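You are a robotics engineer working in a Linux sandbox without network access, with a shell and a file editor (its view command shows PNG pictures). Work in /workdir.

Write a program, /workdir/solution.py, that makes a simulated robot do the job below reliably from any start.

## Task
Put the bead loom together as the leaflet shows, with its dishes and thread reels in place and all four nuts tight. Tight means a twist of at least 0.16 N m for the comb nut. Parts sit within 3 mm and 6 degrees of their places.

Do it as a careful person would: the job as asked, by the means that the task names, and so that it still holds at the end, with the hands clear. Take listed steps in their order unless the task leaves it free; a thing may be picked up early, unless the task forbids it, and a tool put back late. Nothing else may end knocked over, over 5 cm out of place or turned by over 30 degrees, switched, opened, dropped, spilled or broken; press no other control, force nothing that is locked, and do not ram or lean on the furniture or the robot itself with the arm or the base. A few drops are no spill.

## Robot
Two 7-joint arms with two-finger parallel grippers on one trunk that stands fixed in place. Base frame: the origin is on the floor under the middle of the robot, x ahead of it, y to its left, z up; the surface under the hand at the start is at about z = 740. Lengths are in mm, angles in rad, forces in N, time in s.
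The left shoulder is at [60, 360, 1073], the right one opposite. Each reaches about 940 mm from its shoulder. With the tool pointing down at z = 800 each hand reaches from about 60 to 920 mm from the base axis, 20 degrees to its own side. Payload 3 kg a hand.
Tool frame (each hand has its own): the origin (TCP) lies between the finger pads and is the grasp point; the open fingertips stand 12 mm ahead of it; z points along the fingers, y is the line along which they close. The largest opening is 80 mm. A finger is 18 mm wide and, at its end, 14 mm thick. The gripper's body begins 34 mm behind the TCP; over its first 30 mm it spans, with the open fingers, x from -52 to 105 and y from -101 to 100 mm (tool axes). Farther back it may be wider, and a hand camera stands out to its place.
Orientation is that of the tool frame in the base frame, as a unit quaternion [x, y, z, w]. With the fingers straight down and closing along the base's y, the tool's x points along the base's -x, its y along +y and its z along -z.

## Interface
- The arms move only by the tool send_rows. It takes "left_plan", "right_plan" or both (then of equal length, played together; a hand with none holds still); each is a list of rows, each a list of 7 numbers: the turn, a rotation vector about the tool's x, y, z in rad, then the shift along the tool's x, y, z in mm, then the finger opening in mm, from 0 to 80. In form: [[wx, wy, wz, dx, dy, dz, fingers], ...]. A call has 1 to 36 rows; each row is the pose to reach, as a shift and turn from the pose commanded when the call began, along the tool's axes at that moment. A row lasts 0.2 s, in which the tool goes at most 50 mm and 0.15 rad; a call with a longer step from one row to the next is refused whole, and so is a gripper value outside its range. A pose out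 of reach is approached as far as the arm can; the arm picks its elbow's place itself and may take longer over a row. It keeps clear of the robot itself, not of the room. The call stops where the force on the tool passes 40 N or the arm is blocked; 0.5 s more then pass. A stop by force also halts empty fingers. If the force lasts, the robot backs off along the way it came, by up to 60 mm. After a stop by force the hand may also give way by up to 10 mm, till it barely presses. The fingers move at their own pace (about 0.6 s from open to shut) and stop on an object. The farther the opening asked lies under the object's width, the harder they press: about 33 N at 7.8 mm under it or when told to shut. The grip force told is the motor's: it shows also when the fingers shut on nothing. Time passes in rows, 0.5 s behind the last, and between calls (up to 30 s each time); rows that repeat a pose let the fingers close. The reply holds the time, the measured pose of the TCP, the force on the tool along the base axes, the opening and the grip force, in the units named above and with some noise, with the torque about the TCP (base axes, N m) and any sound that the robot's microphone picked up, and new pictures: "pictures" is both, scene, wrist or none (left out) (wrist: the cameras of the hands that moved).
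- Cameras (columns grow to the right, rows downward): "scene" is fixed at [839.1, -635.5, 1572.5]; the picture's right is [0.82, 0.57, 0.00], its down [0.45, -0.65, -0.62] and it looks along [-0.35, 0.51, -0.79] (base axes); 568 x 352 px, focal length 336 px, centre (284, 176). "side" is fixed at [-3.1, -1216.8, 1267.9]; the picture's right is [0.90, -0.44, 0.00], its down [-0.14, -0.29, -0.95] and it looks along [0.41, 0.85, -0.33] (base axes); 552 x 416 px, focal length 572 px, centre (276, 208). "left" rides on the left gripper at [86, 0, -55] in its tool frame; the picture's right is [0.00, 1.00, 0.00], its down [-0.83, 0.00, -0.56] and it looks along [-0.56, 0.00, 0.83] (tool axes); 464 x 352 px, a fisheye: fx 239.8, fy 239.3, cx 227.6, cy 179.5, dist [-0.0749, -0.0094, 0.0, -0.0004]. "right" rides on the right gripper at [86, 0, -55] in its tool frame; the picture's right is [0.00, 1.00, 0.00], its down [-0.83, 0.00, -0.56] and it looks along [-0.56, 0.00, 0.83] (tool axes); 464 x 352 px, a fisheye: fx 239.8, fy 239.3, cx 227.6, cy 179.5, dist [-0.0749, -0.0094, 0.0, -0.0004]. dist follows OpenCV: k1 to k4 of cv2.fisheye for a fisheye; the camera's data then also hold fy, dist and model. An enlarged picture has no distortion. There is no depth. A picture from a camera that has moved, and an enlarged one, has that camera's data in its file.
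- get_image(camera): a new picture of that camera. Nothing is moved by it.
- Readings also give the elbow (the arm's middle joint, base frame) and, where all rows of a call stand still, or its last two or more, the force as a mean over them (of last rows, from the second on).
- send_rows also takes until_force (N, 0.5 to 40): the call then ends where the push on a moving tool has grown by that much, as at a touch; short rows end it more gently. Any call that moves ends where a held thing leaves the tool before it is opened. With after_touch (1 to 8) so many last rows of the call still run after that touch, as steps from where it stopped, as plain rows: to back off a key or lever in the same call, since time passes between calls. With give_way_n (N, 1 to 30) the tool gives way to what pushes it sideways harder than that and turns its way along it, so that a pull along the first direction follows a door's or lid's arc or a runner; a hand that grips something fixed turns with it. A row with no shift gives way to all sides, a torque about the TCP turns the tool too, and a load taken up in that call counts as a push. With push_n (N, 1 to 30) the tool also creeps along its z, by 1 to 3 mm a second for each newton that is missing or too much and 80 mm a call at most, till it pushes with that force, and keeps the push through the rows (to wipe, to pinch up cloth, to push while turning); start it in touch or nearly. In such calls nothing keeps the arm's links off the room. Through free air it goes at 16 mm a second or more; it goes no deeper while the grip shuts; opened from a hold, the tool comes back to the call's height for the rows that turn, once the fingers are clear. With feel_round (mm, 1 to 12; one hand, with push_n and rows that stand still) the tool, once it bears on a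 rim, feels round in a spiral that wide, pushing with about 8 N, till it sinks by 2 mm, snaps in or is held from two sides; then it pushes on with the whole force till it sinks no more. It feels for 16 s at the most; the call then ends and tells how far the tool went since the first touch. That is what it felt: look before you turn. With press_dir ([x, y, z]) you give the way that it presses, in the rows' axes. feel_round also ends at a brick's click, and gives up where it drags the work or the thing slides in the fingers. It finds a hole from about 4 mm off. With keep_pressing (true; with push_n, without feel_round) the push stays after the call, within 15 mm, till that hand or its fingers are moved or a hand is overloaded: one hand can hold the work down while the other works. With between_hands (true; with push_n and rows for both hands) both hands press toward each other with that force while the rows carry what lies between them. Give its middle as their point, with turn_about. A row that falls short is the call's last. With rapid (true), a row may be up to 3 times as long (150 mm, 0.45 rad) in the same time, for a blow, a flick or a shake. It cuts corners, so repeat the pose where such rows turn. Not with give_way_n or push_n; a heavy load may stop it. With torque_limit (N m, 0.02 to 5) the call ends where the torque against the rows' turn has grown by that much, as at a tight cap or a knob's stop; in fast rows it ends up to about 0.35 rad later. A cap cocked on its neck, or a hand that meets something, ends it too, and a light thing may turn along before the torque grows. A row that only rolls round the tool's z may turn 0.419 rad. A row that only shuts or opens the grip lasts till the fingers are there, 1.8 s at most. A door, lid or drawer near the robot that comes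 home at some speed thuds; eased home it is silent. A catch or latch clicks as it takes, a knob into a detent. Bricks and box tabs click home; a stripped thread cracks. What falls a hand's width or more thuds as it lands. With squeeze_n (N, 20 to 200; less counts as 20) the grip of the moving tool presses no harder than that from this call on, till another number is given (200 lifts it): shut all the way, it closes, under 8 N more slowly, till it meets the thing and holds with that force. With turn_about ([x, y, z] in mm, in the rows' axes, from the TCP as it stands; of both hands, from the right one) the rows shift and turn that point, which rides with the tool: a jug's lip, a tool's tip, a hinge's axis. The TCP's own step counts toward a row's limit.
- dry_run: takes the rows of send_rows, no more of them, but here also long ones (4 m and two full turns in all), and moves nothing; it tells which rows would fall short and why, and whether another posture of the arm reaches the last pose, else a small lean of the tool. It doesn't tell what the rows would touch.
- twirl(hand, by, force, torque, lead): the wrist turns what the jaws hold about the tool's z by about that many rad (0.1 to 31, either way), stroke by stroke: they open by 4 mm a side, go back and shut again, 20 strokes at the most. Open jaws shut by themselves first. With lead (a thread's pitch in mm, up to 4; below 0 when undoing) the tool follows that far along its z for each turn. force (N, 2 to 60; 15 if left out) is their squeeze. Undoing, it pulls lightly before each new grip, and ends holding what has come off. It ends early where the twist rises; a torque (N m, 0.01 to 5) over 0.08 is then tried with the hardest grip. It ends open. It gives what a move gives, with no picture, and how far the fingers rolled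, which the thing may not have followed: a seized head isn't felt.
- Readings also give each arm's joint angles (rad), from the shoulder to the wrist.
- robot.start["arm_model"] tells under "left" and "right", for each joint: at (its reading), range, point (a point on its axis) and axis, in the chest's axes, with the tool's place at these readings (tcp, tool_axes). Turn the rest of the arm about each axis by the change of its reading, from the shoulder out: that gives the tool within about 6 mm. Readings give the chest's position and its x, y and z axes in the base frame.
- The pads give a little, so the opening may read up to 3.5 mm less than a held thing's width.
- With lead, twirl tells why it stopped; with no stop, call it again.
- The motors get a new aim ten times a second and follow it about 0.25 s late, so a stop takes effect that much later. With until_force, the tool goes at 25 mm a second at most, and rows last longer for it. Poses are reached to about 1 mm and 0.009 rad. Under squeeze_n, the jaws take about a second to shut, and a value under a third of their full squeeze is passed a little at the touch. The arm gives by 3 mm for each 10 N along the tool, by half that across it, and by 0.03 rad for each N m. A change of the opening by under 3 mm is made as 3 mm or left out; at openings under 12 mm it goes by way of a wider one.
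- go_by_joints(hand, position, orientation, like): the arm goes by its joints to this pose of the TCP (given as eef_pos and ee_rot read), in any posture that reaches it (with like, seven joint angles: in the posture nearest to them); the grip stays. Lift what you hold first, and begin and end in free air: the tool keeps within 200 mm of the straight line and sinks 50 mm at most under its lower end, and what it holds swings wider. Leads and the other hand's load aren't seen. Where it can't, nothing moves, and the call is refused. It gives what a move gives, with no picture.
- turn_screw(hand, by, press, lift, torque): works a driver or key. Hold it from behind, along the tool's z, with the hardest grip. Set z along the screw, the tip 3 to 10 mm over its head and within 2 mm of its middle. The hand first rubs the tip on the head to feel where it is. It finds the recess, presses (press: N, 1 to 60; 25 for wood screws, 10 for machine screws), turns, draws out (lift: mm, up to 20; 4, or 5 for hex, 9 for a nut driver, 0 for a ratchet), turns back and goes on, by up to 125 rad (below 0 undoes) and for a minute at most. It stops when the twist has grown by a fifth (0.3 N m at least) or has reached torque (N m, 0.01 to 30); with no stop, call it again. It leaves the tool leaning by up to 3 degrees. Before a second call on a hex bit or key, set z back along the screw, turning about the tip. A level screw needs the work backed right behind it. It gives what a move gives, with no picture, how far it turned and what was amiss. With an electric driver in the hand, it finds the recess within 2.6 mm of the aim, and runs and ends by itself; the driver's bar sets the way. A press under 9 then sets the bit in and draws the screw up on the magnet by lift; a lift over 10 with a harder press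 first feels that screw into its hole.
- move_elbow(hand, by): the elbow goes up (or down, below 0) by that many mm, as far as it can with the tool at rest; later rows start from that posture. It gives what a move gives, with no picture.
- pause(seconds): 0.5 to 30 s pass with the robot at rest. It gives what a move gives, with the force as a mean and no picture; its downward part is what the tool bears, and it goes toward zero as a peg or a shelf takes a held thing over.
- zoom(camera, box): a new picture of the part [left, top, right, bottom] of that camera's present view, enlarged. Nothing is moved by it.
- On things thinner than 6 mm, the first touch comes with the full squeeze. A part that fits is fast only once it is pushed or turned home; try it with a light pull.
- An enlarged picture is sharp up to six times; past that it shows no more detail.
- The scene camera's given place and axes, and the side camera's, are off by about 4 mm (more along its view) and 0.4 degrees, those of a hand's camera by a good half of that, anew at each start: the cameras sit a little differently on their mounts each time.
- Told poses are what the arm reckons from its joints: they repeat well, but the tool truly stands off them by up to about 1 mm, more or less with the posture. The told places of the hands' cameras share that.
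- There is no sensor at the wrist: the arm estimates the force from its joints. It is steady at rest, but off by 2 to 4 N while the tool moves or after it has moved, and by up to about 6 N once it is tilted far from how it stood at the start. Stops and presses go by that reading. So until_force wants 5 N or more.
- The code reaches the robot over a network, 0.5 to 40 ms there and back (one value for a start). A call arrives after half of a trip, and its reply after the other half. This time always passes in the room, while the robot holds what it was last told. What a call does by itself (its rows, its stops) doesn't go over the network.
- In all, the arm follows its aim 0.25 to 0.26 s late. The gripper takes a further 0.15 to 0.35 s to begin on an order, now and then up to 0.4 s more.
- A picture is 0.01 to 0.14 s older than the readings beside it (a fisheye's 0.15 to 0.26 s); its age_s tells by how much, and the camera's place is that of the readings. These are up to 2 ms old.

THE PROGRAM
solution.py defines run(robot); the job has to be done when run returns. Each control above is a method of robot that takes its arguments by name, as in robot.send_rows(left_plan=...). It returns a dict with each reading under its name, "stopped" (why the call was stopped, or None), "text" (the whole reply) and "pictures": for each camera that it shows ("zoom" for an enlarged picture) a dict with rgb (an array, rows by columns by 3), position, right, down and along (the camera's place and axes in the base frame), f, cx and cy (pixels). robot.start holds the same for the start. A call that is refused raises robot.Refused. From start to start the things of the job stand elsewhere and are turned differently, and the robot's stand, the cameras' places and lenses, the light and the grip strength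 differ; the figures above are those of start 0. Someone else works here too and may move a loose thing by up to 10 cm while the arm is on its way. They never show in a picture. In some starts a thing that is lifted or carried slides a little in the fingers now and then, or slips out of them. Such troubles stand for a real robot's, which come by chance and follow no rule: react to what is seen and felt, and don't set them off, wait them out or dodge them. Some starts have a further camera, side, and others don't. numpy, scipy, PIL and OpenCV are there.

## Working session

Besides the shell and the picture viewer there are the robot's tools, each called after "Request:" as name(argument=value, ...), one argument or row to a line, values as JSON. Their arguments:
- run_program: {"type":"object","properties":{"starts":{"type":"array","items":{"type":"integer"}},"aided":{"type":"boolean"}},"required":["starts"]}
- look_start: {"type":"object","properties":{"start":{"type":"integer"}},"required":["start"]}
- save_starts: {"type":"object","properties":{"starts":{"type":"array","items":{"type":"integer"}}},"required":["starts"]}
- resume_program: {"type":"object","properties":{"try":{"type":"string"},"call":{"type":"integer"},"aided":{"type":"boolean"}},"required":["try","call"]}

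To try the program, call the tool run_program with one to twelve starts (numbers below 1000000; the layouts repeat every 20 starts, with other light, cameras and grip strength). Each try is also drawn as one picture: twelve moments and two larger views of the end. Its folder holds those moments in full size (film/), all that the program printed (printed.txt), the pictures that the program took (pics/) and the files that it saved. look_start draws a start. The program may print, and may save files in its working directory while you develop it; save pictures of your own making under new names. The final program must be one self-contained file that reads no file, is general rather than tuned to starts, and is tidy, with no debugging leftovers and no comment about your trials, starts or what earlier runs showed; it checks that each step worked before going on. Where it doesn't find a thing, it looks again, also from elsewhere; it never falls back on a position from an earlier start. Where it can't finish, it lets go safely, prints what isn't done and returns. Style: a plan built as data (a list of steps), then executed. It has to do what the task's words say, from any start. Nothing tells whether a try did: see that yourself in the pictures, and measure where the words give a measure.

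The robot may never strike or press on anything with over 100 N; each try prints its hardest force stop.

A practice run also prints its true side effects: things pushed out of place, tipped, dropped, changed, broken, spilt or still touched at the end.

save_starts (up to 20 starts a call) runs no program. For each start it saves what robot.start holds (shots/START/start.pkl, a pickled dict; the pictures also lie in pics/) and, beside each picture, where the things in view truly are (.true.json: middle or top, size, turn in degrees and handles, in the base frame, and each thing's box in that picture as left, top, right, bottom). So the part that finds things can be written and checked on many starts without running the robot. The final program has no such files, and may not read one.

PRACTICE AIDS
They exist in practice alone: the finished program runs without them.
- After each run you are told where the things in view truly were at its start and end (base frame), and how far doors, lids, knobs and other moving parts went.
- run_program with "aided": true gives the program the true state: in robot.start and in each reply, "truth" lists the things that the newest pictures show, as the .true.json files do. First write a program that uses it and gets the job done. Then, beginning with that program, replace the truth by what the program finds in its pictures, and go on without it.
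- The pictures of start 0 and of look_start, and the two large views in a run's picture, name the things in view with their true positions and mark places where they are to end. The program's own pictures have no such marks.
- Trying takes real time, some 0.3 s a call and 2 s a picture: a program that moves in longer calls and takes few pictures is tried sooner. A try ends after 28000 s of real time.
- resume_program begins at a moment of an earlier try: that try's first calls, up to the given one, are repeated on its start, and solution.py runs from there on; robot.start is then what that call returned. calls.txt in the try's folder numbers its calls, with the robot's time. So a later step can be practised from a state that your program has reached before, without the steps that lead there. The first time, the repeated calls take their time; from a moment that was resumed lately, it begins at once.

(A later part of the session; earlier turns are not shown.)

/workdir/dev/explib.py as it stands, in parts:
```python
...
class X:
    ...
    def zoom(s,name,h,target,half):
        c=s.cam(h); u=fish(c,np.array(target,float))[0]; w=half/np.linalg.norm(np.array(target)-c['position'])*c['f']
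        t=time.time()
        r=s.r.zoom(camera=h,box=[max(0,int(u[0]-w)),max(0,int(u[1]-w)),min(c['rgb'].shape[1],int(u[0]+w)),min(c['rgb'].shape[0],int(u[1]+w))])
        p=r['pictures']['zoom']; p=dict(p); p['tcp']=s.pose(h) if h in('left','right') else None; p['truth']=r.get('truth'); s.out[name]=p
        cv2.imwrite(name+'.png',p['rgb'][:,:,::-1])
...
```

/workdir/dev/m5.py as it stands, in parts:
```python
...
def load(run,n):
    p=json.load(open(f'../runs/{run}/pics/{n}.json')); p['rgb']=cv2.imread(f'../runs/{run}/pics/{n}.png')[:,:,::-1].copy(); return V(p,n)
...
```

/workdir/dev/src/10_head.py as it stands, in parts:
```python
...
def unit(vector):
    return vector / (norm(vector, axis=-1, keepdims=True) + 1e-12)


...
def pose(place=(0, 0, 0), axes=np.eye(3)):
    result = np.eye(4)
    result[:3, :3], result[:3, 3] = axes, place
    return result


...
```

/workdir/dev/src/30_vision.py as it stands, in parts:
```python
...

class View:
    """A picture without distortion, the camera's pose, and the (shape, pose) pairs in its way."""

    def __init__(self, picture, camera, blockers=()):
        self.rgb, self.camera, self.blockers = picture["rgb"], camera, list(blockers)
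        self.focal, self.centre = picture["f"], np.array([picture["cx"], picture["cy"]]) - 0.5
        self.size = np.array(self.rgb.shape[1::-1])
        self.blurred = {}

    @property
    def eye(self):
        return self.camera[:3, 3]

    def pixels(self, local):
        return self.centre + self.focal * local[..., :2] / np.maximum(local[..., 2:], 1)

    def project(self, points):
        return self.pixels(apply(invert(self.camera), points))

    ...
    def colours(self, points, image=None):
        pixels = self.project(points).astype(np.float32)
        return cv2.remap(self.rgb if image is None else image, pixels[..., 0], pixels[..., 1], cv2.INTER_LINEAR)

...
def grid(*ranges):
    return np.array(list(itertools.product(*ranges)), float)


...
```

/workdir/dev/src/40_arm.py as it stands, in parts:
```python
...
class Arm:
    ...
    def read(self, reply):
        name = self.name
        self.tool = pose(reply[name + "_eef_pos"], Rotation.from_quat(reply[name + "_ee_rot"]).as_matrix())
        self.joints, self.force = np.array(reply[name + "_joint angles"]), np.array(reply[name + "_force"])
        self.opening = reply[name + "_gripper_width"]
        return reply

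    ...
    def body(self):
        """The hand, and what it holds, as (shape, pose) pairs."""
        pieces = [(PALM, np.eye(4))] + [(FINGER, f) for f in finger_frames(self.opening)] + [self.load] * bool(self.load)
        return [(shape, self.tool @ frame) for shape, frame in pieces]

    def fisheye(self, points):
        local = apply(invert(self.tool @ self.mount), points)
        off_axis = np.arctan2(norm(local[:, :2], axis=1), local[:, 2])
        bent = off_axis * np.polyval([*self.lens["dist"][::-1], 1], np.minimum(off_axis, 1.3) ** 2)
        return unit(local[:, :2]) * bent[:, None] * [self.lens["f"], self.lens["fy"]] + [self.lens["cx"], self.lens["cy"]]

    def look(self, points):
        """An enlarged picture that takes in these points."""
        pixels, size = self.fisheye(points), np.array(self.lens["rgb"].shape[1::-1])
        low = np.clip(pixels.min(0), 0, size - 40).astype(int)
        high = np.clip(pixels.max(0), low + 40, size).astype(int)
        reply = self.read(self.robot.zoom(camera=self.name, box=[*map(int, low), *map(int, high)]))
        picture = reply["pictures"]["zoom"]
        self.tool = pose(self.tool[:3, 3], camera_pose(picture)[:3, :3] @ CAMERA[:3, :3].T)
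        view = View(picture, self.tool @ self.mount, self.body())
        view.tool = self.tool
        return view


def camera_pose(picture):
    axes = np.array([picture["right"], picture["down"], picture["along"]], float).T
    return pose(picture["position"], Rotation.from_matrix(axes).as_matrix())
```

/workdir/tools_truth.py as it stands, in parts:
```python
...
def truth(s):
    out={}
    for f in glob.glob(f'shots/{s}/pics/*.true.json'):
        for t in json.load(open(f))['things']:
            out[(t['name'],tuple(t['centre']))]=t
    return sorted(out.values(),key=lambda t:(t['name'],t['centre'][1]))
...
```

View /workdir/start0/pics/000_scene.png

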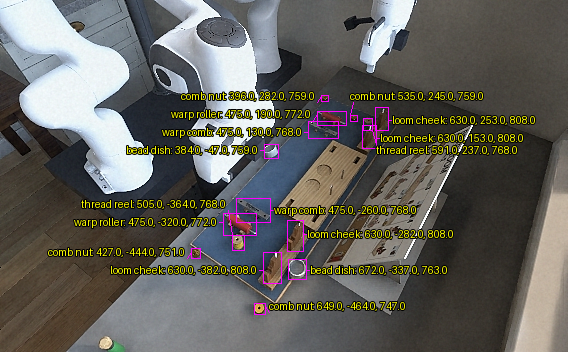

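```bash
cd /workdir && cat dev/explib.py solution.py tools_truth.py dev/meas.py dev/mont.py
```

```text
import numpy as np, cv2, pickle, time, json
from scipy.spatial.transform import Rotation as Rot
DOWN=np.array([[-1,0,0],[0,1,0],[0,0,-1.]])
CAM_P=np.array([86,0,-55.]); CAM_R=np.array([[0,1,0],[-0.827,0,-0.562],[-0.562,0,0.827]]).T
def fish(p,X):
    d=np.atleast_2d(X)-p['position']; c=np.c_[d@p['right'],d@p['down'],d@p['along']]
    if p.get('model')=='fisheye':
        r=np.hypot(c[:,0],c[:,1]); th=np.arctan2(r,c[:,2]); k=p['dist']
        td=th*(1+k[0]*th**2+k[1]*th**4+k[2]*th**6+k[3]*th**8)
        return np.c_[p['cx']+p['f']*td*c[:,0]/np.maximum(r,1e-9),p['cy']+p['fy']*td*c[:,1]/np.maximum(r,1e-9)]
    return np.c_[p['cx']+p['f']*c[:,0]/c[:,2],p['cy']+p.get('fy',p['f'])*c[:,1]/c[:,2]]
class X:
    def __init__(s,robot):
        s.r=robot; s.last=robot.start; s.out={}
    def pose(s,h): return np.array(s.last[h+'_eef_pos']),Rot.from_quat(s.last[h+'_ee_rot']).as_matrix()
    def go(s,h,p,R):
        s.last=s.r.go_by_joints(hand=h,position=list(map(float,p)),orientation=Rot.from_matrix(R).as_quat().tolist())
    def look(s,h,target,dist,yaw=0,pitch=0):
        # camera axis pitched from straight down by pitch (deg) toward heading yaw
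        R=Rot.from_euler('z',yaw,degrees=True).as_matrix()@Rot.from_euler('y',34.2-pitch,degrees=True).as_matrix()@DOWN
        a=R@CAM_R[:,2]
        s.go(h,np.array(target)-dist*a-R@CAM_P,R)
    def cam(s,h):
        if h in('scene','side'): return s.r.start['pictures'][h]
        p,R=s.pose(h); C=R@CAM_R; d=dict(s.r.start['pictures'][h]); d.update(position=p+R@CAM_P,right=C[:,0],down=C[:,1],along=C[:,2]); return d
    def zoom(s,name,h,target,half):
        c=s.cam(h); u=fish(c,np.array(target,float))[0]; w=half/np.linalg.norm(np.array(target)-c['position'])*c['f']
        t=time.time()
        r=s.r.zoom(camera=h,box=[max(0,int(u[0]-w)),max(0,int(u[1]-w)),min(c['rgb'].shape[1],int(u[0]+w)),min(c['rgb'].shape[0],int(u[1]+w))])
        p=r['pictures']['zoom']; p=dict(p); p['tcp']=s.pose(h) if h in('left','right') else None; p['truth']=r.get('truth'); s.out[name]=p
        cv2.imwrite(name+'.png',p['rgb'][:,:,::-1])
    def save(s): pickle.dump(s.out,open('out.pkl','wb'))
def rows_to(p0,R0,p1,R1,grip,step=40,ang=0.14,minrows=1):
    w=Rot.from_matrix(R0.T@R1).as_rotvec(); d=R0.T@(np.array(p1,float)-p0)
    n=max(minrows,int(np.ceil(np.linalg.norm(d)/step)),int(np.ceil(np.linalg.norm(w)/ang)))
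    return [[*map(float,w*(i/n)),*map(float,d*(i/n)),float(grip)] for i in range(1,n+1)]
def _mv(s,h,p,R=None,grip=None,step=40,hold=0,**kw):
    if not hasattr(s,'cmd'): s.cmd={}
    p0,R0=s.cmd.get(h) or s.pose(h)
    if R is None: R=R0
    s.cmd[h]=(np.array(p,float),R)
    if not hasattr(s,'g'): s.g={'left':80,'right':80}
    if grip is not None: s.g[h]=grip
    rows=rows_to(p0,R0,p,R,s.g[h],step)
    rows+=[rows[-1]]*hold
    s.last=s.r.send_rows(**{h+'_plan':rows},**kw)
    p1,R1=s.pose(h)
    s.err=(p1-np.array(p),Rot.from_matrix(R1@R.T).as_rotvec())
    if s.last['stopped'] or (np.linalg.norm(s.err[0])>1.8 and np.linalg.norm(s.last[h+'_force'])<4): s.cmd[h]=None
    return s.last
X.mv=_mv
def _go(s,h,p,R):
    p0,R0=s.pose(h)
    z=max(p0[2],p[2],950)
    if p0[2]<z-1 and np.hypot(*(p0-p)[:2])>5: s.mv(h,[p0[0],p0[1],z])
    if p[2]<z-1: s.mv(h,[p[0],p[1],z],R)
    s.mv(h,p,R,hold=1)
X.go=_go
def yawR(yaw,tilt=0): return Rot.from_euler('z',yaw,degrees=True).as_matrix()@Rot.from_euler('y',tilt,degrees=True).as_matrix()@DOWN
def _info(s,h,tag=''):
    r=s.last; print(tag,'t',r['clock'],r[h+'_eef_pos'],'F',r[h+'_force'],'T',r[h+'_torque'],'w',r[h+'_gripper_width'],r[h+'_gripper_force'],'stop',(r['stopped'] or '')[:140],{k:v for k,v in r.items() if not k.startswith(('left','right','chest','stopped')) and k not in('text','pictures','truth','clock','stopped')})
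X.info=_info
import numpy as np, cv2, pickle, time, json
from scipy.spatial.transform import Rotation as Rot
DOWN=np.array([[-1,0,0],[0,1,0],[0,0,-1.]])
CAM_P=np.array([86,0,-55.]); CAM_R=np.array([[0,1,0],[-0.827,0,-0.562],[-0.562,0,0.827]]).T
def fish(p,X):
    d=np.atleast_2d(X)-p['position']; c=np.c_[d@p['right'],d@p['down'],d@p['along']]
    if p.get('model')=='fisheye':
        r=np.hypot(c[:,0],c[:,1]); th=np.arctan2(r,c[:,2]); k=p['dist']
        td=th*(1+k[0]*th**2+k[1]*th**4+k[2]*th**6+k[3]*th**8)
        return np.c_[p['cx']+p['f']*td*c[:,0]/np.maximum(r,1e-9),p['cy']+p['fy']*td*c[:,1]/np.maximum(r,1e-9)]
    return np.c_[p['cx']+p['f']*c[:,0]/c[:,2],p['cy']+p.get('fy',p['f'])*c[:,1]/c[:,2]]
class X:
    def __init__(s,robot):
        s.r=robot; s.last=robot.start; s.out={}
    def pose(s,h): return np.array(s.last[h+'_eef_pos']),Rot.from_quat(s.last[h+'_ee_rot']).as_matrix()
    def go(s,h,p,R):
        s.last=s.r.go_by_joints(hand=h,position=list(map(float,p)),orientation=Rot.from_matrix(R).as_quat().tolist())
    def look(s,h,target,dist,yaw=0,pitch=0):
        # camera axis pitched from straight down by pitch (deg) toward heading yaw
        R=Rot.from_euler('z',yaw,degrees=True).as_matrix()@Rot.from_euler('y',34.2-pitch,degrees=True).as_matrix()@DOWN
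        a=R@CAM_R[:,2]
        s.go(h,np.array(target)-dist*a-R@CAM_P,R)
    def cam(s,h):
        if h in('scene','side'): return s.r.start['pictures'][h]
        p,R=s.pose(h); C=R@CAM_R; d=dict(s.r.start['pictures'][h]); d.update(position=p+R@CAM_P,right=C[:,0],down=C[:,1],along=C[:,2]); return d
    def zoom(s,name,h,target,half):
        c=s.cam(h); u=fish(c,np.array(target,float))[0]; w=half/np.linalg.norm(np.array(target)-c['position'])*c['f']
        t=time.time()
        r=s.r.zoom(camera=h,box=[max(0,int(u[0]-w)),max(0,int(u[1]-w)),min(c['rgb'].shape[1],int(u[0]+w)),min(c['rgb'].shape[0],int(u[1]+w))])
        p=r['pictures']['zoom']; p=dict(p); p['tcp']=s.pose(h) if h in('left','right') else None; p['truth']=r.get('truth'); s.out[name]=p
        cv2.imwrite(name+'.png',p['rgb'][:,:,::-1])
    def save(s): pickle.dump(s.out,open('out.pkl','wb'))
def rows_to(p0,R0,p1,R1,grip,step=40,ang=0.14,minrows=1):
    w=Rot.from_matrix(R0.T@R1).as_rotvec(); d=R0.T@(np.array(p1,float)-p0)
    n=max(minrows,int(np.ceil(np.linalg.norm(d)/step)),int(np.ceil(np.linalg.norm(w)/ang)))
    return [[*map(float,w*(i/n)),*map(float,d*(i/n)),float(grip)] for i in range(1,n+1)]
def _mv(s,h,p,R=None,grip=None,step=40,hold=0,**kw):
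    if not hasattr(s,'cmd'): s.cmd={}
    p0,R0=s.cmd.get(h) or s.pose(h)
    if R is None: R=R0
    s.cmd[h]=(np.array(p,float),R)
    if not hasattr(s,'g'): s.g={'left':80,'right':80}
    if grip is not None: s.g[h]=grip
    rows=rows_to(p0,R0,p,R,s.g[h],step)
    rows+=[rows[-1]]*hold
    s.last=s.r.send_rows(**{h+'_plan':rows},**kw)
    p1,R1=s.pose(h)
    s.err=(p1-np.array(p),Rot.from_matrix(R1@R.T).as_rotvec())
    if s.last['stopped'] or (np.linalg.norm(s.err[0])>1.8 and np.linalg.norm(s.last[h+'_force'])<4): s.cmd[h]=None
    return s.last
X.mv=_mv
def _go(s,h,p,R):
    p0,R0=s.pose(h)
    z=max(p0[2],p[2],950)
    if p0[2]<z-1 and np.hypot(*(p0-p)[:2])>5: s.mv(h,[p0[0],p0[1],z])
    if p[2]<z-1: s.mv(h,[p[0],p[1],z],R)
    s.mv(h,p,R,hold=1)
X.go=_go
def yawR(yaw,tilt=0): return Rot.from_euler('z',yaw,degrees=True).as_matrix()@Rot.from_euler('y',tilt,degrees=True).as_matrix()@DOWN
def _info(s,h,tag=''):
    r=s.last; print(tag,'t',r['clock'],r[h+'_eef_pos'],'F',r[h+'_force'],'T',r[h+'_torque'],'w',r[h+'_gripper_width'],r[h+'_gripper_force'],'stop',(r['stopped'] or '')[:140],{k:v for k,v in r.items() if not k.startswith(('left','right','chest','stopped')) and k not in('text','pictures','truth','clock','stopped')})
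X.info=_info
def run(robot):
    np.set_printoptions(precision=3,suppress=True)
    robot.start['pictures']={c:robot.get_image(camera=c)['pictures'][c] for c in('right','scene','side')}
    x=X(robot); h='right'; x.g={'left':80,'right':0}
    Rb=Rot.from_euler('z',-0.18,degrees=True).as_matrix()
    def B(a,b,z): return np.array([594.6,-66.5,0.6])+Rb@[a,b,z]
    def tcp(): return x.pose(h)[0]
    def tr(n): print([(t['centre'],t['yaw'],t['tilt'],t['foot_top_z']) for t in robot.get_image(camera='side')['truth'] if n in t['name'] and t['centre'][1]<0])
    R=yawR(-.18)
    x.mv(h,B(0,-142,840),R,hold=2); x.info(h,'above')
    x.zoom('r_above',h,B(-40,-135,830),40)
    x.mv(h,B(0,-142,807),R,step=2,until_force=6); x.info(h,'insert')
    x.mv(h,tcp(),R,grip=34,hold=2); x.info(h,'open')
    x.mv(h,B(0,-142,900),R,step=20); tr('roller')
    x.mv(h,B(-120,-195,900),R,grip=30)
    x.mv(h,B(-120,-195,800),R,grip=30,hold=2)
    x.zoom('comb_pre',h,B(-120,-195,770),45)
    x.mv(h,B(-120,-195,769),R,step=10,hold=2); x.info(h,'at comb')
    x.mv(h,B(-120,-195,769),R,grip=0); x.info(h,'shut')
    x.mv(h,B(-120,-195,900),R,step=20,hold=2); x.info(h,'lift')
    x.zoom('comb_hand',h,tcp()+[-20,0,0],45)
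    x.zoom('comb_side','side',tcp(),55)
    x.mv(h,B(0,-112,900),R,hold=2)
    x.mv(h,B(0,-112,877),R,hold=2)
    x.zoom('comb_above',h,B(-42,-112,865),22)
    x.mv(h,B(0,-112,846),R,step=2,until_force=6); x.info(h,'insert')
    if tcp()[2]>855:
        x.last=robot.send_rows(right_plan=[[0,0,0,0,0,0,0]]*5,push_n=8,feel_round=3); x.cmd[h]=None; x.info(h,'feel')
    x.mv(h,tcp(),R,grip=24,hold=2); x.info(h,'open')
    x.mv(h,B(0,-112,920),R,step=20,hold=2); tr('comb')
    x.zoom('comb_done',h,B(-20,-112,850),45)
    # nut
    n=np.array([649-.4-1.2,-464-1.5,0])
    x.mv(h,n+[0,0,920],R,grip=40)
    x.mv(h,n+[0,0,800],R,hold=2)
    x.zoom('nut_pre',h,n+[0,0,750],25)
    x.mv(h,n+[0,0,754.5],R,step=10,hold=2); x.info(h,'at nut')
    x.mv(h,n+[0,0,754.5],R,grip=0); x.info(h,'shut')
    x.mv(h,n+[0,0,920],R,step=20,hold=2); x.info(h,'lift')
    x.zoom('nut_hand',h,tcp()+[0,0,-5],22)
    x.zoom('nut_side','side',tcp(),45)
    x.mv(h,B(-42,-112,920),R,hold=2)
    x.mv(h,B(-42,-112,883),R,hold=2)
    x.zoom('nut_above',h,B(-42,-112,870),25)
    x.mv(h,B(-42,-112,868),R,step=1,until_force=5); x.info(h,'touch')
    x.zoom('nut_touch',h,B(-42,-112,865),25)
    for i in range(5):
        x.last=robot.twirl(hand=h,by=25,force=20,torque=0.2,lead=0.8); x.info(h,'twirl'); print([l for l in x.last['text'].split('\n') if not l.startswith(('left','right_','chest'))]); tr('nut')
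        x.zoom(f'nut_tw{i}',h,B(-42,-112,860),25)
    x.save()
import json,glob,sys,pickle
def truth(s):
    out={}
    for f in glob.glob(f'shots/{s}/pics/*.true.json'):
        for t in json.load(open(f))['things']:
            out[(t['name'],tuple(t['centre']))]=t
    return sorted(out.values(),key=lambda t:(t['name'],t['centre'][1]))
if __name__=='__main__':
  for s in range(20):
    st=pickle.load(open(f'shots/{s}/start.pkl','rb'))
    print('==',s,list(st['pictures']),st['left_eef_pos'],st['right_eef_pos'],st['chest position'],st['pictures']['scene']['position'])
    print('  '+' | '.join(f"{t['name'].split()[1]} {int(t['centre'][0])},{int(t['centre'][1])},{int(t['centre'][2])} y{int(t['yaw'])} t{t['tilt']}" for t in truth(s)))
import numpy as np, cv2, pickle
from scipy.spatial.transform import Rotation as Rot
np.set_printoptions(precision=2,suppress=True,linewidth=160)
class V:
    def __init__(s,p,name=''):
        s.name=name; s.pic=p; s.rgb=p['rgb']; s.img=cv2.GaussianBlur(p['rgb'].astype(np.float32),(0,0),0.8)
        R=np.c_[p['right'],p['down'],p['along']]; s.R0=Rot.from_matrix(R).as_matrix(); s.p0=np.array(p['position'],float)
        s.f=p['f']; s.c=np.array([p['cx'],p['cy']])-0.5; s.set(np.zeros(6))
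    def set(s,d): s.p=s.p0+s.R0@d[:3]; s.R=s.R0@Rot.from_rotvec(np.radians(d[3:])).as_matrix()
    def proj(s,X):
        c=(np.atleast_2d(X)-s.p)@s.R; return s.c+s.f*c[:,:2]/np.maximum(c[:,2:],1)
    def ray(s,uv):
        d=np.c_[(np.atleast_2d(uv)-s.c)/s.f,np.ones(len(np.atleast_2d(uv)))]@s.R.T; return d/np.linalg.norm(d,axis=1)[:,None]
    def hit(s,uv,n,d):
        r=s.ray(uv); n=np.array(n,float); return s.p+r*((d-s.p@n)/(r@n))[:,None]
def line(a,b,n=8):
    a=np.array(a,float);b=np.array(b,float); t=((np.arange(n)+.5)/n*.86+.07)[:,None]; return a+(b-a)*t,np.tile((b-a)/np.linalg.norm(b-a),(n,1))
def poly(P,n=8): return cat([line(P[i],P[(i+1)%len(P)],n) for i in range(len(P))])
def rect(c,sx,sy,n=8): return poly([np.array(c,float)+[a*sx/2,b*sy/2,0] for a,b in((-1,-1),(1,-1),(1,1),(-1,1))],n)
def circ(c,r,n=32,a0=0,a1=360):
    a=np.radians(a0+(a1-a0)*(np.arange(n)+.5)/n); return np.array(c,float)+r*np.c_[np.cos(a),np.sin(a),0*a],np.c_[-np.sin(a),np.cos(a),0*a]
def limbs(c0,c1,r,eye,n=6):
    c0=np.array(c0,float);c1=np.array(c1,float);ax=(c1-c0)/np.linalg.norm(c1-c0); e=eye-c0; e=e-ax*(e@ax); d=np.linalg.norm(e); e/=d; s=np.cross(ax,e); k=r/d
    return cat([line(c0+o,c1+o,n) for o in (r*(k*e+g*np.sqrt(1-k*k)*s) for g in(1,-1))])
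def cat(L): return np.vstack([l[0] for l in L]),np.vstack([l[1] for l in L])
def search(v,P,T,L):
    u=v.proj(P); t=v.proj(P+T*.1)-u; t/=np.linalg.norm(t,axis=1)[:,None]+1e-9; n=np.c_[-t[:,1],t[:,0]]
    s=np.arange(-L-1,L+1.01,.5)
    pr=0
    for k in(-2,-1,0,1,2):
        q=(u[:,None]+n[:,None]*s[None,:,None]+t[:,None]*k).astype(np.float32)
        pr=pr+cv2.remap(v.img,q[...,0],q[...,1],cv2.INTER_LINEAR,borderMode=cv2.BORDER_REPLICATE)/5
    g=np.linalg.norm(pr[:,2:]-pr[:,:-2],axis=2); s=s[1:-1]
    pk=(g[:,1:-1]>=g[:,2:])&(g[:,1:-1]>=g[:,:-2])
    i=np.argmax(pk*np.sqrt(g[:,1:-1])*np.exp(-.5*(s[1:-1]/(.8*L))**2),axis=1)+1; r=np.arange(len(u))
    a,b,c=g[r,i-1],g[r,i],g[r,i+1]; off=s[i]+.25*np.clip((c-a)/np.maximum(2*b-a-c,1e-6),-1,1)
    h,w=v.img.shape[:2]
    ok=(u[:,0]>3)&(u[:,0]<w-4)&(u[:,1]>3)&(u[:,1]<h-4)&(b>3)&pk[r,i-1]
    return u+n*off[:,None],n,ok*np.minimum(b/12,1)
def fit(fn,x0,views,sig,Ls=(14,10,6,4,3,2,2),verbose=True):
    """fn(x,view)->(P,T); may call view.set"""
    x=np.array(x0,float); sig=np.array(sig,float)*np.ones(len(x))
    for L in Ls:
        M=[search(v,*fn(x,v),L) for v in views]
        def res(x): return np.concatenate([((v.proj(fn(x,v)[0])-m[0])*m[1]).sum(1) for v,m in zip(views,M)])
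        w0=np.concatenate([m[2] for m in M])
        r=res(x); J=np.stack([(res(x+np.eye(len(x))[i]*1e-3)-r)/1e-3 for i in range(len(x))],1); dx=np.zeros(len(x))
        for it in range(6):
            e=r+J@dx; w=w0/(1+(e/(L*.25))**2)**2
            H=J.T@(J*w[:,None])+np.diag(1/sig**2); dx=-np.linalg.solve(H,J.T@(w*r)+(x-x0)/sig**2)
        x=x+dx
    e=res(x)[w0>0]
    if verbose: print('fit',x,'med',np.median(abs(e)).round(2),'inl',np.mean(abs(e)<1).round(2),len(e))
    return x
def draw(v,P,k=2):
    im=cv2.resize(v.rgb[:,:,::-1].copy(),None,fx=k,fy=k,interpolation=cv2.INTER_CUBIC)
    for u in v.proj(P):
        if np.all(abs(u)<5000): cv2.circle(im,tuple(int(round(((a+.5)*k-.5)*8)) for a in u),8,(0,255,0),-1,cv2.LINE_AA,3)
    cv2.putText(im,v.name,(3,14),0,.5,(0,255,255),1)
    return im
def mont(ims,cols,path,size=None):
    if size: ims=[cv2.resize(i,(size,size),interpolation=cv2.INTER_AREA) for i in ims]
    ims=list(ims)
    while len(ims)%cols: ims.append(np.zeros_like(ims[0]))
    cv2.imwrite(path,np.vstack([np.hstack(ims[i:i+cols]) for i in range(0,len(ims),cols)]))
def ortho(v,o,ex,ey,xr,yr,k=6,grid=10):
    """plane through o, picture right=ex, up=ey"""
    xs=np.arange(xr[0],xr[1],1/k); ys=np.arange(yr[1],yr[0],-1/k); X,Y=np.meshgrid(xs,ys)
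    P=np.array(o,float)+X[...,None]*np.array(ex,float)+Y[...,None]*np.array(ey,float)
    u=v.proj(P.reshape(-1,3)).reshape(*X.shape,2).astype(np.float32)
    im=cv2.remap(v.rgb[:,:,::-1].copy(),u[...,0],u[...,1],cv2.INTER_CUBIC)
    for a in range(int(np.ceil(xr[0]/grid))*grid,int(xr[1]),grid):
        for b in range(int(np.ceil(yr[0]/grid))*grid,int(yr[1]),grid): cv2.drawMarker(im,(int((a-xr[0])*k),int((yr[1]-b)*k)),(0,255,0),cv2.MARKER_CROSS,5)
        cv2.putText(im,str(a),(int((a-xr[0])*k)-8,10),0,.35,(0,255,255),1)
    for b in range(int(np.ceil(yr[0]/grid))*grid,int(yr[1]),grid): cv2.putText(im,str(b),(0,int((yr[1]-b)*k)+3),0,.35,(0,255,255),1)
    return im
def hcat(ims,path):
    H=max(i.shape[0] for i in ims); cv2.imwrite(path,np.hstack([np.pad(i,((0,H-i.shape[0]),(0,4),(0,0))) for i in ims]))
import cv2,numpy as np,sys,glob,os
# usage: mont.py out cols size files...
out,cols,size=sys.argv[1],int(sys.argv[2]),int(sys.argv[3]); fs=sys.argv[4:]
ims=[]
for f in fs:
    im=cv2.imread(f); k=size/max(im.shape[:2]); im=cv2.resize(im,None,fx=k,fy=k,interpolation=cv2.INTER_AREA if k<1 else cv2.INTER_CUBIC)
    c=np.zeros((size,size,3),np.uint8); c[:im.shape[0],:im.shape[1]]=im[:size,:size]
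    cv2.putText(c,os.path.basename(f)[:-4],(3,14),0,0.45,(0,255,255),1); ims.append(c)
while len(ims)%cols: ims.append(np.zeros_like(ims[0]))
cv2.imwrite(out,np.vstack([np.hstack(ims[i:i+cols]) for i in range(0,len(ims),cols)]))
```

```bash
cd /workdir && cat > dev/lay.py <<'E'
import sys; sys.path.insert(0,'.')
from tools_truth import truth
import numpy as np
for s in range(20):
    T=truth(s)
    rol=[t for t in T if 'roller' in t['name']]
    c=np.mean([t['centre'][:2] for t in rol],0)+[120,0]
    out=[]
    for t in T:
        if any(k in t['name'] for k in('dish','reel','nut')):
            p=np.array(t['centre'])-[*c,740]
            out.append(f"{t['name'].split()[-1][0]}({p[0]:.0f},{p[1]:.0f},{p[2]:.0f}|{t.get('tilt',0) or 0:.0f})")
    print(s,c,' '.join(sorted(out)))
print(truth(0)[0])
E
python3 dev/lay.py; python3 - <<'E'
import pickle
d=pickle.load(open('/workdir/shots/3/start.pkl','rb'))
print(d.keys())
for k,v in d['pictures'].items(): print(k,{a:(b if a!='rgb' else b.shape) for a,b in v.items()})
print(d['arm_model'])
E
```

```text
0 [595. -65.] d(-211,18,19|26) d(77,-272,23|0) n(-168,-379,11|59) n(-199,347,19|0) n(-60,310,19|0) n(54,-399,7|0) r(-4,302,28|0) r(-90,-299,28|0)
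1 [695.  35.] d(-215,10,18|22) d(-225,309,11|0) n(-128,395,7|0) n(-165,-110,19|0) n(-23,-257,19|0) n(110,342,7|0) r(-100,-131,28|0) r(-225,-360,16|0)
2 [545. -65.] d(-225,114,11|0) d(-228,-158,11|0) n(-16,414,7|0) n(-19,-283,19|0) n(-235,190,7|0) n(121,-304,7|0) r(-119,132,28|0) r(-92,424,16|0)
3 [545. -15.] d(-187,-11,23|0) d(-223,-129,17|17) n(-230,-360,7|0) n(115,-343,7|0) n(126,249,7|0) n(41,383,11|90) r(-127,-121,28|0) r(-238,-248,13|90)
4 [495. -65.] d(-18,-229,23|0) d(-190,-34,23|0) n(-210,160,10|30) n(24,406,7|0) n(70,-356,19|0) n(93,-283,11|90) r(-223,324,16|0) r(3,-396,16|0)
5 [545.  35.] d(-139,-25,23|0) d(-209,146,20|29) n(-141,99,19|0) n(-186,-116,19|0) n(-4,-252,19|0) n(-93,158,19|0) r(-180,-332,28|0) r(-221,230,16|0)
6 [495.  35.] d(-211,-140,19|26) d(-222,-28,17|17) n(-141,34,19|0) n(-191,84,19|0) n(-28,-310,19|0) n(119,-319,7|0) r(-198,139,28|0) r(-220,-289,16|0)
7 [545. -65.] d(-222,-69,17|17) d(-225,130,11|0) n(-232,-365,7|0) n(-90,116,19|0) n(103,-295,7|0) n(106,251,7|0) r(-19,210,28|0) r(-236,20,16|0)
8 [595. -65.] d(-168,348,23|0) d(-222,56,11|0) n(-181,-397,7|0) n(-21,200,19|0) n(-210,253,10|50) n(-219,-348,7|0) r(-106,323,28|0) r(-139,-88,28|0)
9 [595. -65.] d(-125,-340,23|0) d(-212,-149,19|24) n(-103,380,10|33) n(-17,-269,19|0) n(-210,191,10|50) n(-225,-49,7|0) r(-187,8,28|0) r(-194,-384,16|0)
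10 [495. -15.] d(-32,-323,23|0) d(-82,335,23|0) n(-168,-400,7|0) n(-221,194,7|0) n(-24,227,19|0) n(89,-280,11|57) r(-122,105,28|0) r(-27,331,28|0)
11 [595. -65.] d(-226,63,11|0) d(88,258,20|32) n(-16,-203,19|0) n(-16,285,19|0) n(-214,-112,11|90) n(50,395,7|0) r(-206,407,16|0) r(-223,-67,13|90)
12 [645.  35.] d(-100,123,23|0) d(-162,-59,23|0) n(-185,-124,19|0) n(-220,339,7|0) n(76,-252,19|0) n(92,170,7|0) r(-216,77,16|0) r(0,397,13|90)
13 [495.  35.] d(-223,-44,11|0) d(-223,90,11|0) n(-230,-336,7|0) n(-235,237,7|0) n(-236,-238,7|0) n(-66,417,7|0) r(-165,-419,16|0) r(-51,361,28|0)
14 [595. -65.] d(-147,-73,23|0) d(-156,357,23|0) n(-159,-349,19|0) n(-214,191,7|0) n(-230,-153,7|0) n(-230,358,7|0) r(-148,-153,28|0) r(-233,29,16|0)
15 [545. -15.] d(-196,137,23|0) d(90,-245,19|28) n(-211,-359,11|90) n(-3,310,19|0) n(1,239,19|0) n(30,-416,7|0) r(-126,-389,16|0) r(-218,-53,16|0)
16 [645.  85.] d(-192,-92,23|0) d(-215,-235,18|22) n(-192,23,19|0) n(-210,207,10|50) n(-212,-394,7|0) n(104,-293,7|0) r(-11,-319,28|0) r(-192,140,28|0)
17 [595.  85.] d(-222,-132,17|17) d(-226,-262,11|0) n(-120,-385,7|0) n(-213,395,7|0) n(-31,214,19|0) n(94,-309,7|0) r(-166,400,16|0) r(95,97,16|0)
18 [495. -65.] d(-113,114,23|0) d(-132,-73,23|0) n(-214,-160,7|0) n(-25,325,19|0) n(-7,-294,19|0) n(19,398,7|0) r(-166,404,13|90) r(-7,-232,28|0)
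19 [545.  35.] d(-14,247,23|0) d(-16,-293,23|0) n(-123,-354,19|0) n(-223,240,7|0) n(-236,175,7|0) n(134,-289,7|0) r(-190,37,28|0) r(-194,-297,28|0)
{'name': 'bead dish', 'centre': [672.0, -337.0, 763.0], 'size': [44.0, 44.0, 22.0], 'yaw': -93.0, 'tilt': 0, 'foot_top_z': [752.0, 774.0], 'box': [20, 139, 36, 159]}
dict_keys(['stopped', 'text', 'clock', 'left_eef_pos', 'left_ee_rot', 'left_force', 'left_torque', 'left_gripper_width', 'left_gripper_force', 'left_joint angles', 'left_elbow', 'right_eef_pos', 'right_ee_rot', 'right_force', 'right_torque', 'right_gripper_width', 'right_gripper_force', 'right_joint angles', 'right_elbow', 'chest position', 'chest axes', 'pictures', 'arm_model'])
scene {'position': array([ -40.4, -628.8, 1423.6]), 'right': array([ 0.7096, -0.7046,  0.    ]), 'down': array([-0.4409, -0.4441, -0.78  ]), 'along': array([ 0.5496,  0.5536, -0.6257]), 'f': 391.0, 'cx': 284.0, 'cy': 176.0, 'age_s': 0.074, 'rgb': (352, 568, 3)}
right {'position': array([ 397. , -304.1, 1136.4]), 'right': array([-1.3e-03,  1.0e+00,  5.0e-04]), 'down': array([8.265e-01, 8.000e-04, 5.629e-01]), 'along': array([ 0.5629,  0.0011, -0.8265]), 'f': 239.8, 'cx': 227.6, 'cy': 179.5, 'fy': 239.3, 'dist': array([-0.0749, -0.0094,  0.    , -0.0004]), 'model': 'fisheye', 'age_s': 0.216, 'rgb': (352, 464, 3)}
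left {'position': array([ 399.2,  177.3, 1112.2]), 'right': array([-0.e+00,  1.e+00,  6.e-04]), 'down': array([ 8.264e-01, -3.000e-04,  5.631e-01]), 'along': array([ 5.631e-01,  5.000e-04, -8.264e-01]), 'f': 239.8, 'cx': 227.6, 'cy': 179.5, 'fy': 239.3, 'dist': array([-0.0749, -0.0094,  0.    , -0.0004]), 'model': 'fisheye', 'age_s': 0.243, 'rgb': (352, 464, 3)}
side {'position': array([ 824.3, -680.5, 1423.6]), 'right': array([0.8538, 0.5206, 0.    ]), 'down': array([ 0.35  , -0.574 , -0.7403]), 'along': array([-0.3854,  0.632 , -0.6723]), 'f': 439.9, 'cx': 276.0, 'cy': 208.0, 'age_s': 0.083, 'rgb': (416, 552, 3)}
{'left': {'at': [0.26791, -0.24086, 0.13265, 2.3719, 0.03718, 1.00828, 0.37717], 'range': [[-2.86234, 2.86234], [-1.72788, 1.72788], [-2.86234, 2.86234], [0.10472, 3.03687], [-2.86234, 2.86234], [-0.57596, 3.12414], [-3.64774, 2.07694]], 'point': [[60.0, 360.0, 0.0], [60.0, 360.0, 0.0], [-12.7, 379.9, 306.9], [61.0, 348.4, 326.4], [402.9, 209.8, 191.5], [402.9, 209.8, 191.5], [484.8, 177.4, 84.5]], 'axis': [[0.0, 0.0, -1.0], [0.2647, 0.9643, 0.0], [0.2299, -0.0631, -0.9712], [0.3862, 0.9219, 0.0315], [-0.7868, 0.3113, 0.533], [0.368, 0.9298, 0.0], [-0.0004, 0.0001, 1.0]], 'slides': [False, False, False, False, False, False, False], 'tcp': [484.8, 177.4, -15.5], 'tool_axes': [[-1.0, -0.0003, -0.0004], [-0.0003, 1.0, -0.0001], [0.0004, -0.0001, -1.0]]}, 'right': {'at': [0.04363, -0.37909, 0.08325, 2.43875, 0.03473, 1.08088, 0.1028], 'range': [[-2.86234, 2.86234], [-1.72788, 1.72788], [-2.86234, 2.86234], [0.10472, 3.03687], [-2.86234, 2.86234], [-0.57596, 3.12414], [-3.64774, 2.07694]], 'point': [[60.0, -360.0, 0.0], [60.0, -360.0, 0.0], [-56.8, -365.1, 293.6], [19.2, -354.9, 324.0], [394.5, -312.7, 216.1], [394.5, -312.7, 216.1], [482.0, -303.5, 109.2]], 'axis':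 [[0.0, 0.0, 1.0], [-0.0435, 0.9991, 0.0], [-0.3698, -0.0161, 0.929], [-0.1205, 0.9922, -0.0308], [0.8777, 0.092, -0.4703], [-0.1043, 0.9945, -0.0001], [0.0002, -0.0001, -1.0]], 'slides': [False, False, False, False, False, False, False], 'tcp': [482.0, -303.5, 9.2], 'tool_axes': [[-1.0, -0.0017, -0.0002], [-0.0017, 1.0, -0.0001], [0.0002, -0.0001, -1.0]]}}
```

```bash
cd /workdir && ls runs/002_start0 runs/003_start0 runs/006_start0 runs/007_start0 && python3 dev/mont.py v/a.png 4 400 runs/003_start0/{roller_obl,reel,nut,cheek1}.png runs/007_start0/{comb_hand,comb_above,nut_hand,nut_tw3}.png
```

```text
runs/002_start0:
calls.txt
film
film.png
leaf_r.png
leaf_r1.png
leaf_r2.png
leaf_r3.png
leaf_r4.png
leaf_side.png
pics
printed.txt
r0.png
solution.py

runs/003_start0:
board.png
board_l.png
board_r.png
calls.txt
cheek1.png
cheeks.png
dish.png
film
film.png
grip_scene.png
grip_side.png
leaf0.png
leaf1.png
leaf2.png
leaf3.png
leaf4.png
leaf5.png
leaf6.png
leaf7.png
leaf8.png
nut.png
nut2.png
out.pkl
pics
printed.txt
reel.png
roller_obl.png
roller_top.png
solution.py

runs/006_start0:
calls.txt
ch0_above.png
ch0_hand.png
ch0_pre.png
ch1_above.png
ch1_hand.png
ch1_pre.png
ch_scene.png
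ch_side.png
film
film.png
gs2_a.png
gs2_b.png
gs_a.png
gs_b.png
out.pkl
pics
printed.txt
roller_above.png
roller_hand.png
solution.py

runs/007_start0:
calls.txt
comb_above.png
comb_done.png
comb_hand.png
comb_pre.png
comb_side.png
film
film.png
nut_above.png
nut_hand.png
nut_pre.png
nut_side.png
nut_touch.png
nut_tw0.png
nut_tw1.png
nut_tw2.png
nut_tw3.png
nut_tw4.png
out.pkl
pics
printed.txt
r_above.png
solution.py
```

View /workdir/v/a.png

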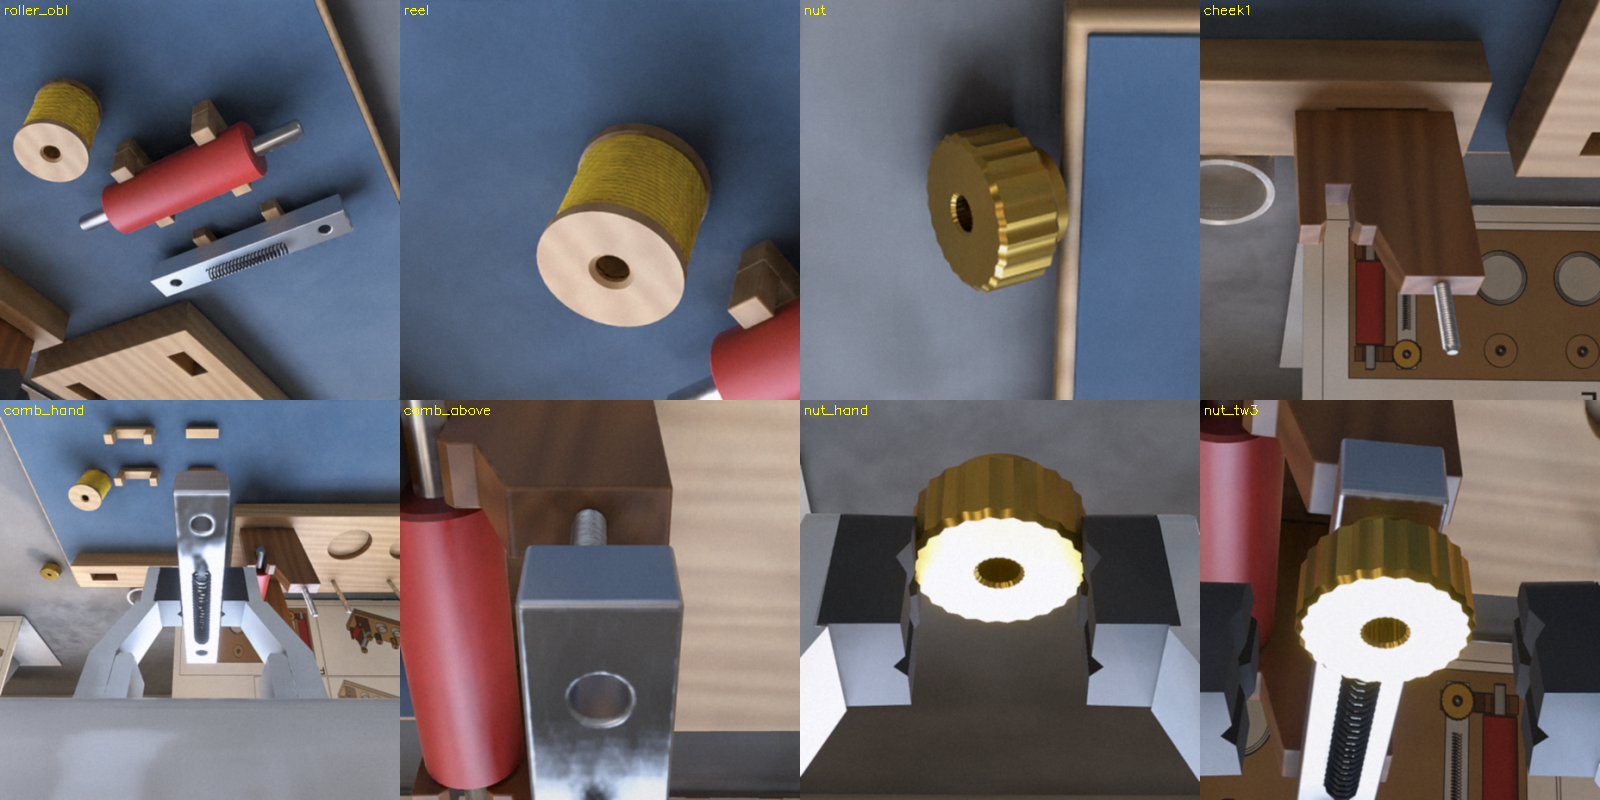

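```bash
cd /workdir && python3 - <<'E'
import re
p='dev/src/30_vision.py'; s=open(p).read()
s=s.replace('''    """A picture without distortion, the camera's pose, and the (shape, pose) pairs in its way."""

    def __init__(self, picture, camera, blockers=()):
        self.rgb, self.camera, self.blockers = picture["rgb"], camera, list(blockers)
        self.focal, self.centre = picture["f"], np.array([picture["cx"], picture["cy"]]) - 0.5
''','''    """A picture, its camera's pose, and the (shape, pose) pairs that stand in its way."""

    def __init__(self, picture, camera=None, blockers=()):
        self.rgb, self.blockers = picture["rgb"], list(blockers)
        self.camera = camera_pose(picture) if camera is None else camera
        self.focal, self.centre = picture["f"], np.array([picture["cx"], picture["cy"]]) - 0.5
        self.fisheye = picture["dist"] if picture.get("model") == "fisheye" else None
''')
s=s.replace('''        return self.centre + self.focal * local[..., :2] / np.maximum(local[..., 2:], 1)
''','''        if self.fisheye is None:
            return self.centre + self.focal * local[..., :2] / np.maximum(local[..., 2:], 1)
        off_axis = np.arctan2(norm(local[..., :2], axis=-1, keepdims=True), local[..., 2:])
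        bent = off_axis * np.polyval([*self.fisheye[::-1], 1], np.minimum(off_axis, 1.3) ** 2)
        return self.centre + self.focal * bent * unit(local[..., :2])
''')
s=s.replace('''class View:''','''def camera_pose(picture):
    axes = np.array([picture["right"], picture["down"], picture["along"]], float).T
    return pose(picture["position"], Rotation.from_matrix(axes).as_matrix())


class View:''')
open(p,'w').write(s)
p='dev/src/40_arm.py'; s=open(p).read()
i=s.index('    def fisheye(self, points):')
s=s[:i]+'''    def look(self, points):
        """An enlarged picture that takes in these points."""
        whole = View(self.lens, self.tool @ self.mount)
        pixels = whole.project(points)
        low = np.clip(pixels.min(0), 0, whole.size - 40).astype(int)
        high = np.clip(pixels.max(0), low + 40, whole.size).astype(int)
        picture = self.read(self.robot.zoom(camera=self.name, box=[*map(int, low), *map(int, high)]))["pictures"]["zoom"]
        self.tool = pose(self.tool[:3, 3], camera_pose(picture)[:3, :3] @ CAMERA[:3, :3].T)
        view = View(picture, self.tool @ self.mount, self.body())
        view.tool, view.opening = self.tool, self.opening
        return view

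'''
open(p,'w').write(s)
E
cat > dev/load.py <<'E'
"""exec all src files into a module named sol"""
import glob,types,sys,pickle,os
os.chdir('/workdir'); sys.path.insert(0,'/workdir')
def source(): return '\n'.join(open(f).read() for f in sorted(glob.glob('/workdir/dev/src/*.py')))
sol=types.ModuleType('sol'); sys.modules['sol']=sol
open('/tmp/sol_all.py','w').write(source())
exec(compile(source(),'/tmp/sol_all.py','exec'),sol.__dict__)
import numpy as np; np.set_printoptions(precision=2,suppress=True,linewidth=170)
from tools_truth import truth
def start(s): return pickle.load(open(f'/workdir/shots/{s}/start.pkl','rb'))
def centre(s):
    return np.mean([t['centre'][:2] for t in truth(s) if 'roller' in t['name']],0)+[120,0]
E
cat > dev/t_ortho.py <<'E'
from load import *
from sol import *
rows=[]
for s in (0,3,7,12,16):
    st=start(s); ims=[]
    xs=np.arange(200,1000,4.); ys=np.arange(-650,650,4.)
    P=grid(xs,ys,[752]).reshape(len(xs),len(ys),3)
    for c in('scene','side','left','right'):
        if c not in st['pictures']: ims.append(np.zeros((len(xs),len(ys),3),np.uint8)); continue
        v=View(st['pictures'][c]); ims.append(v.colours(P)[::-1,::-1,::-1])
    rows.append(np.hstack(ims))
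cv2.imwrite('v/a.png',np.vstack(rows))
E
cd dev && python3 t_ortho.py
```

```text
(no output)
```

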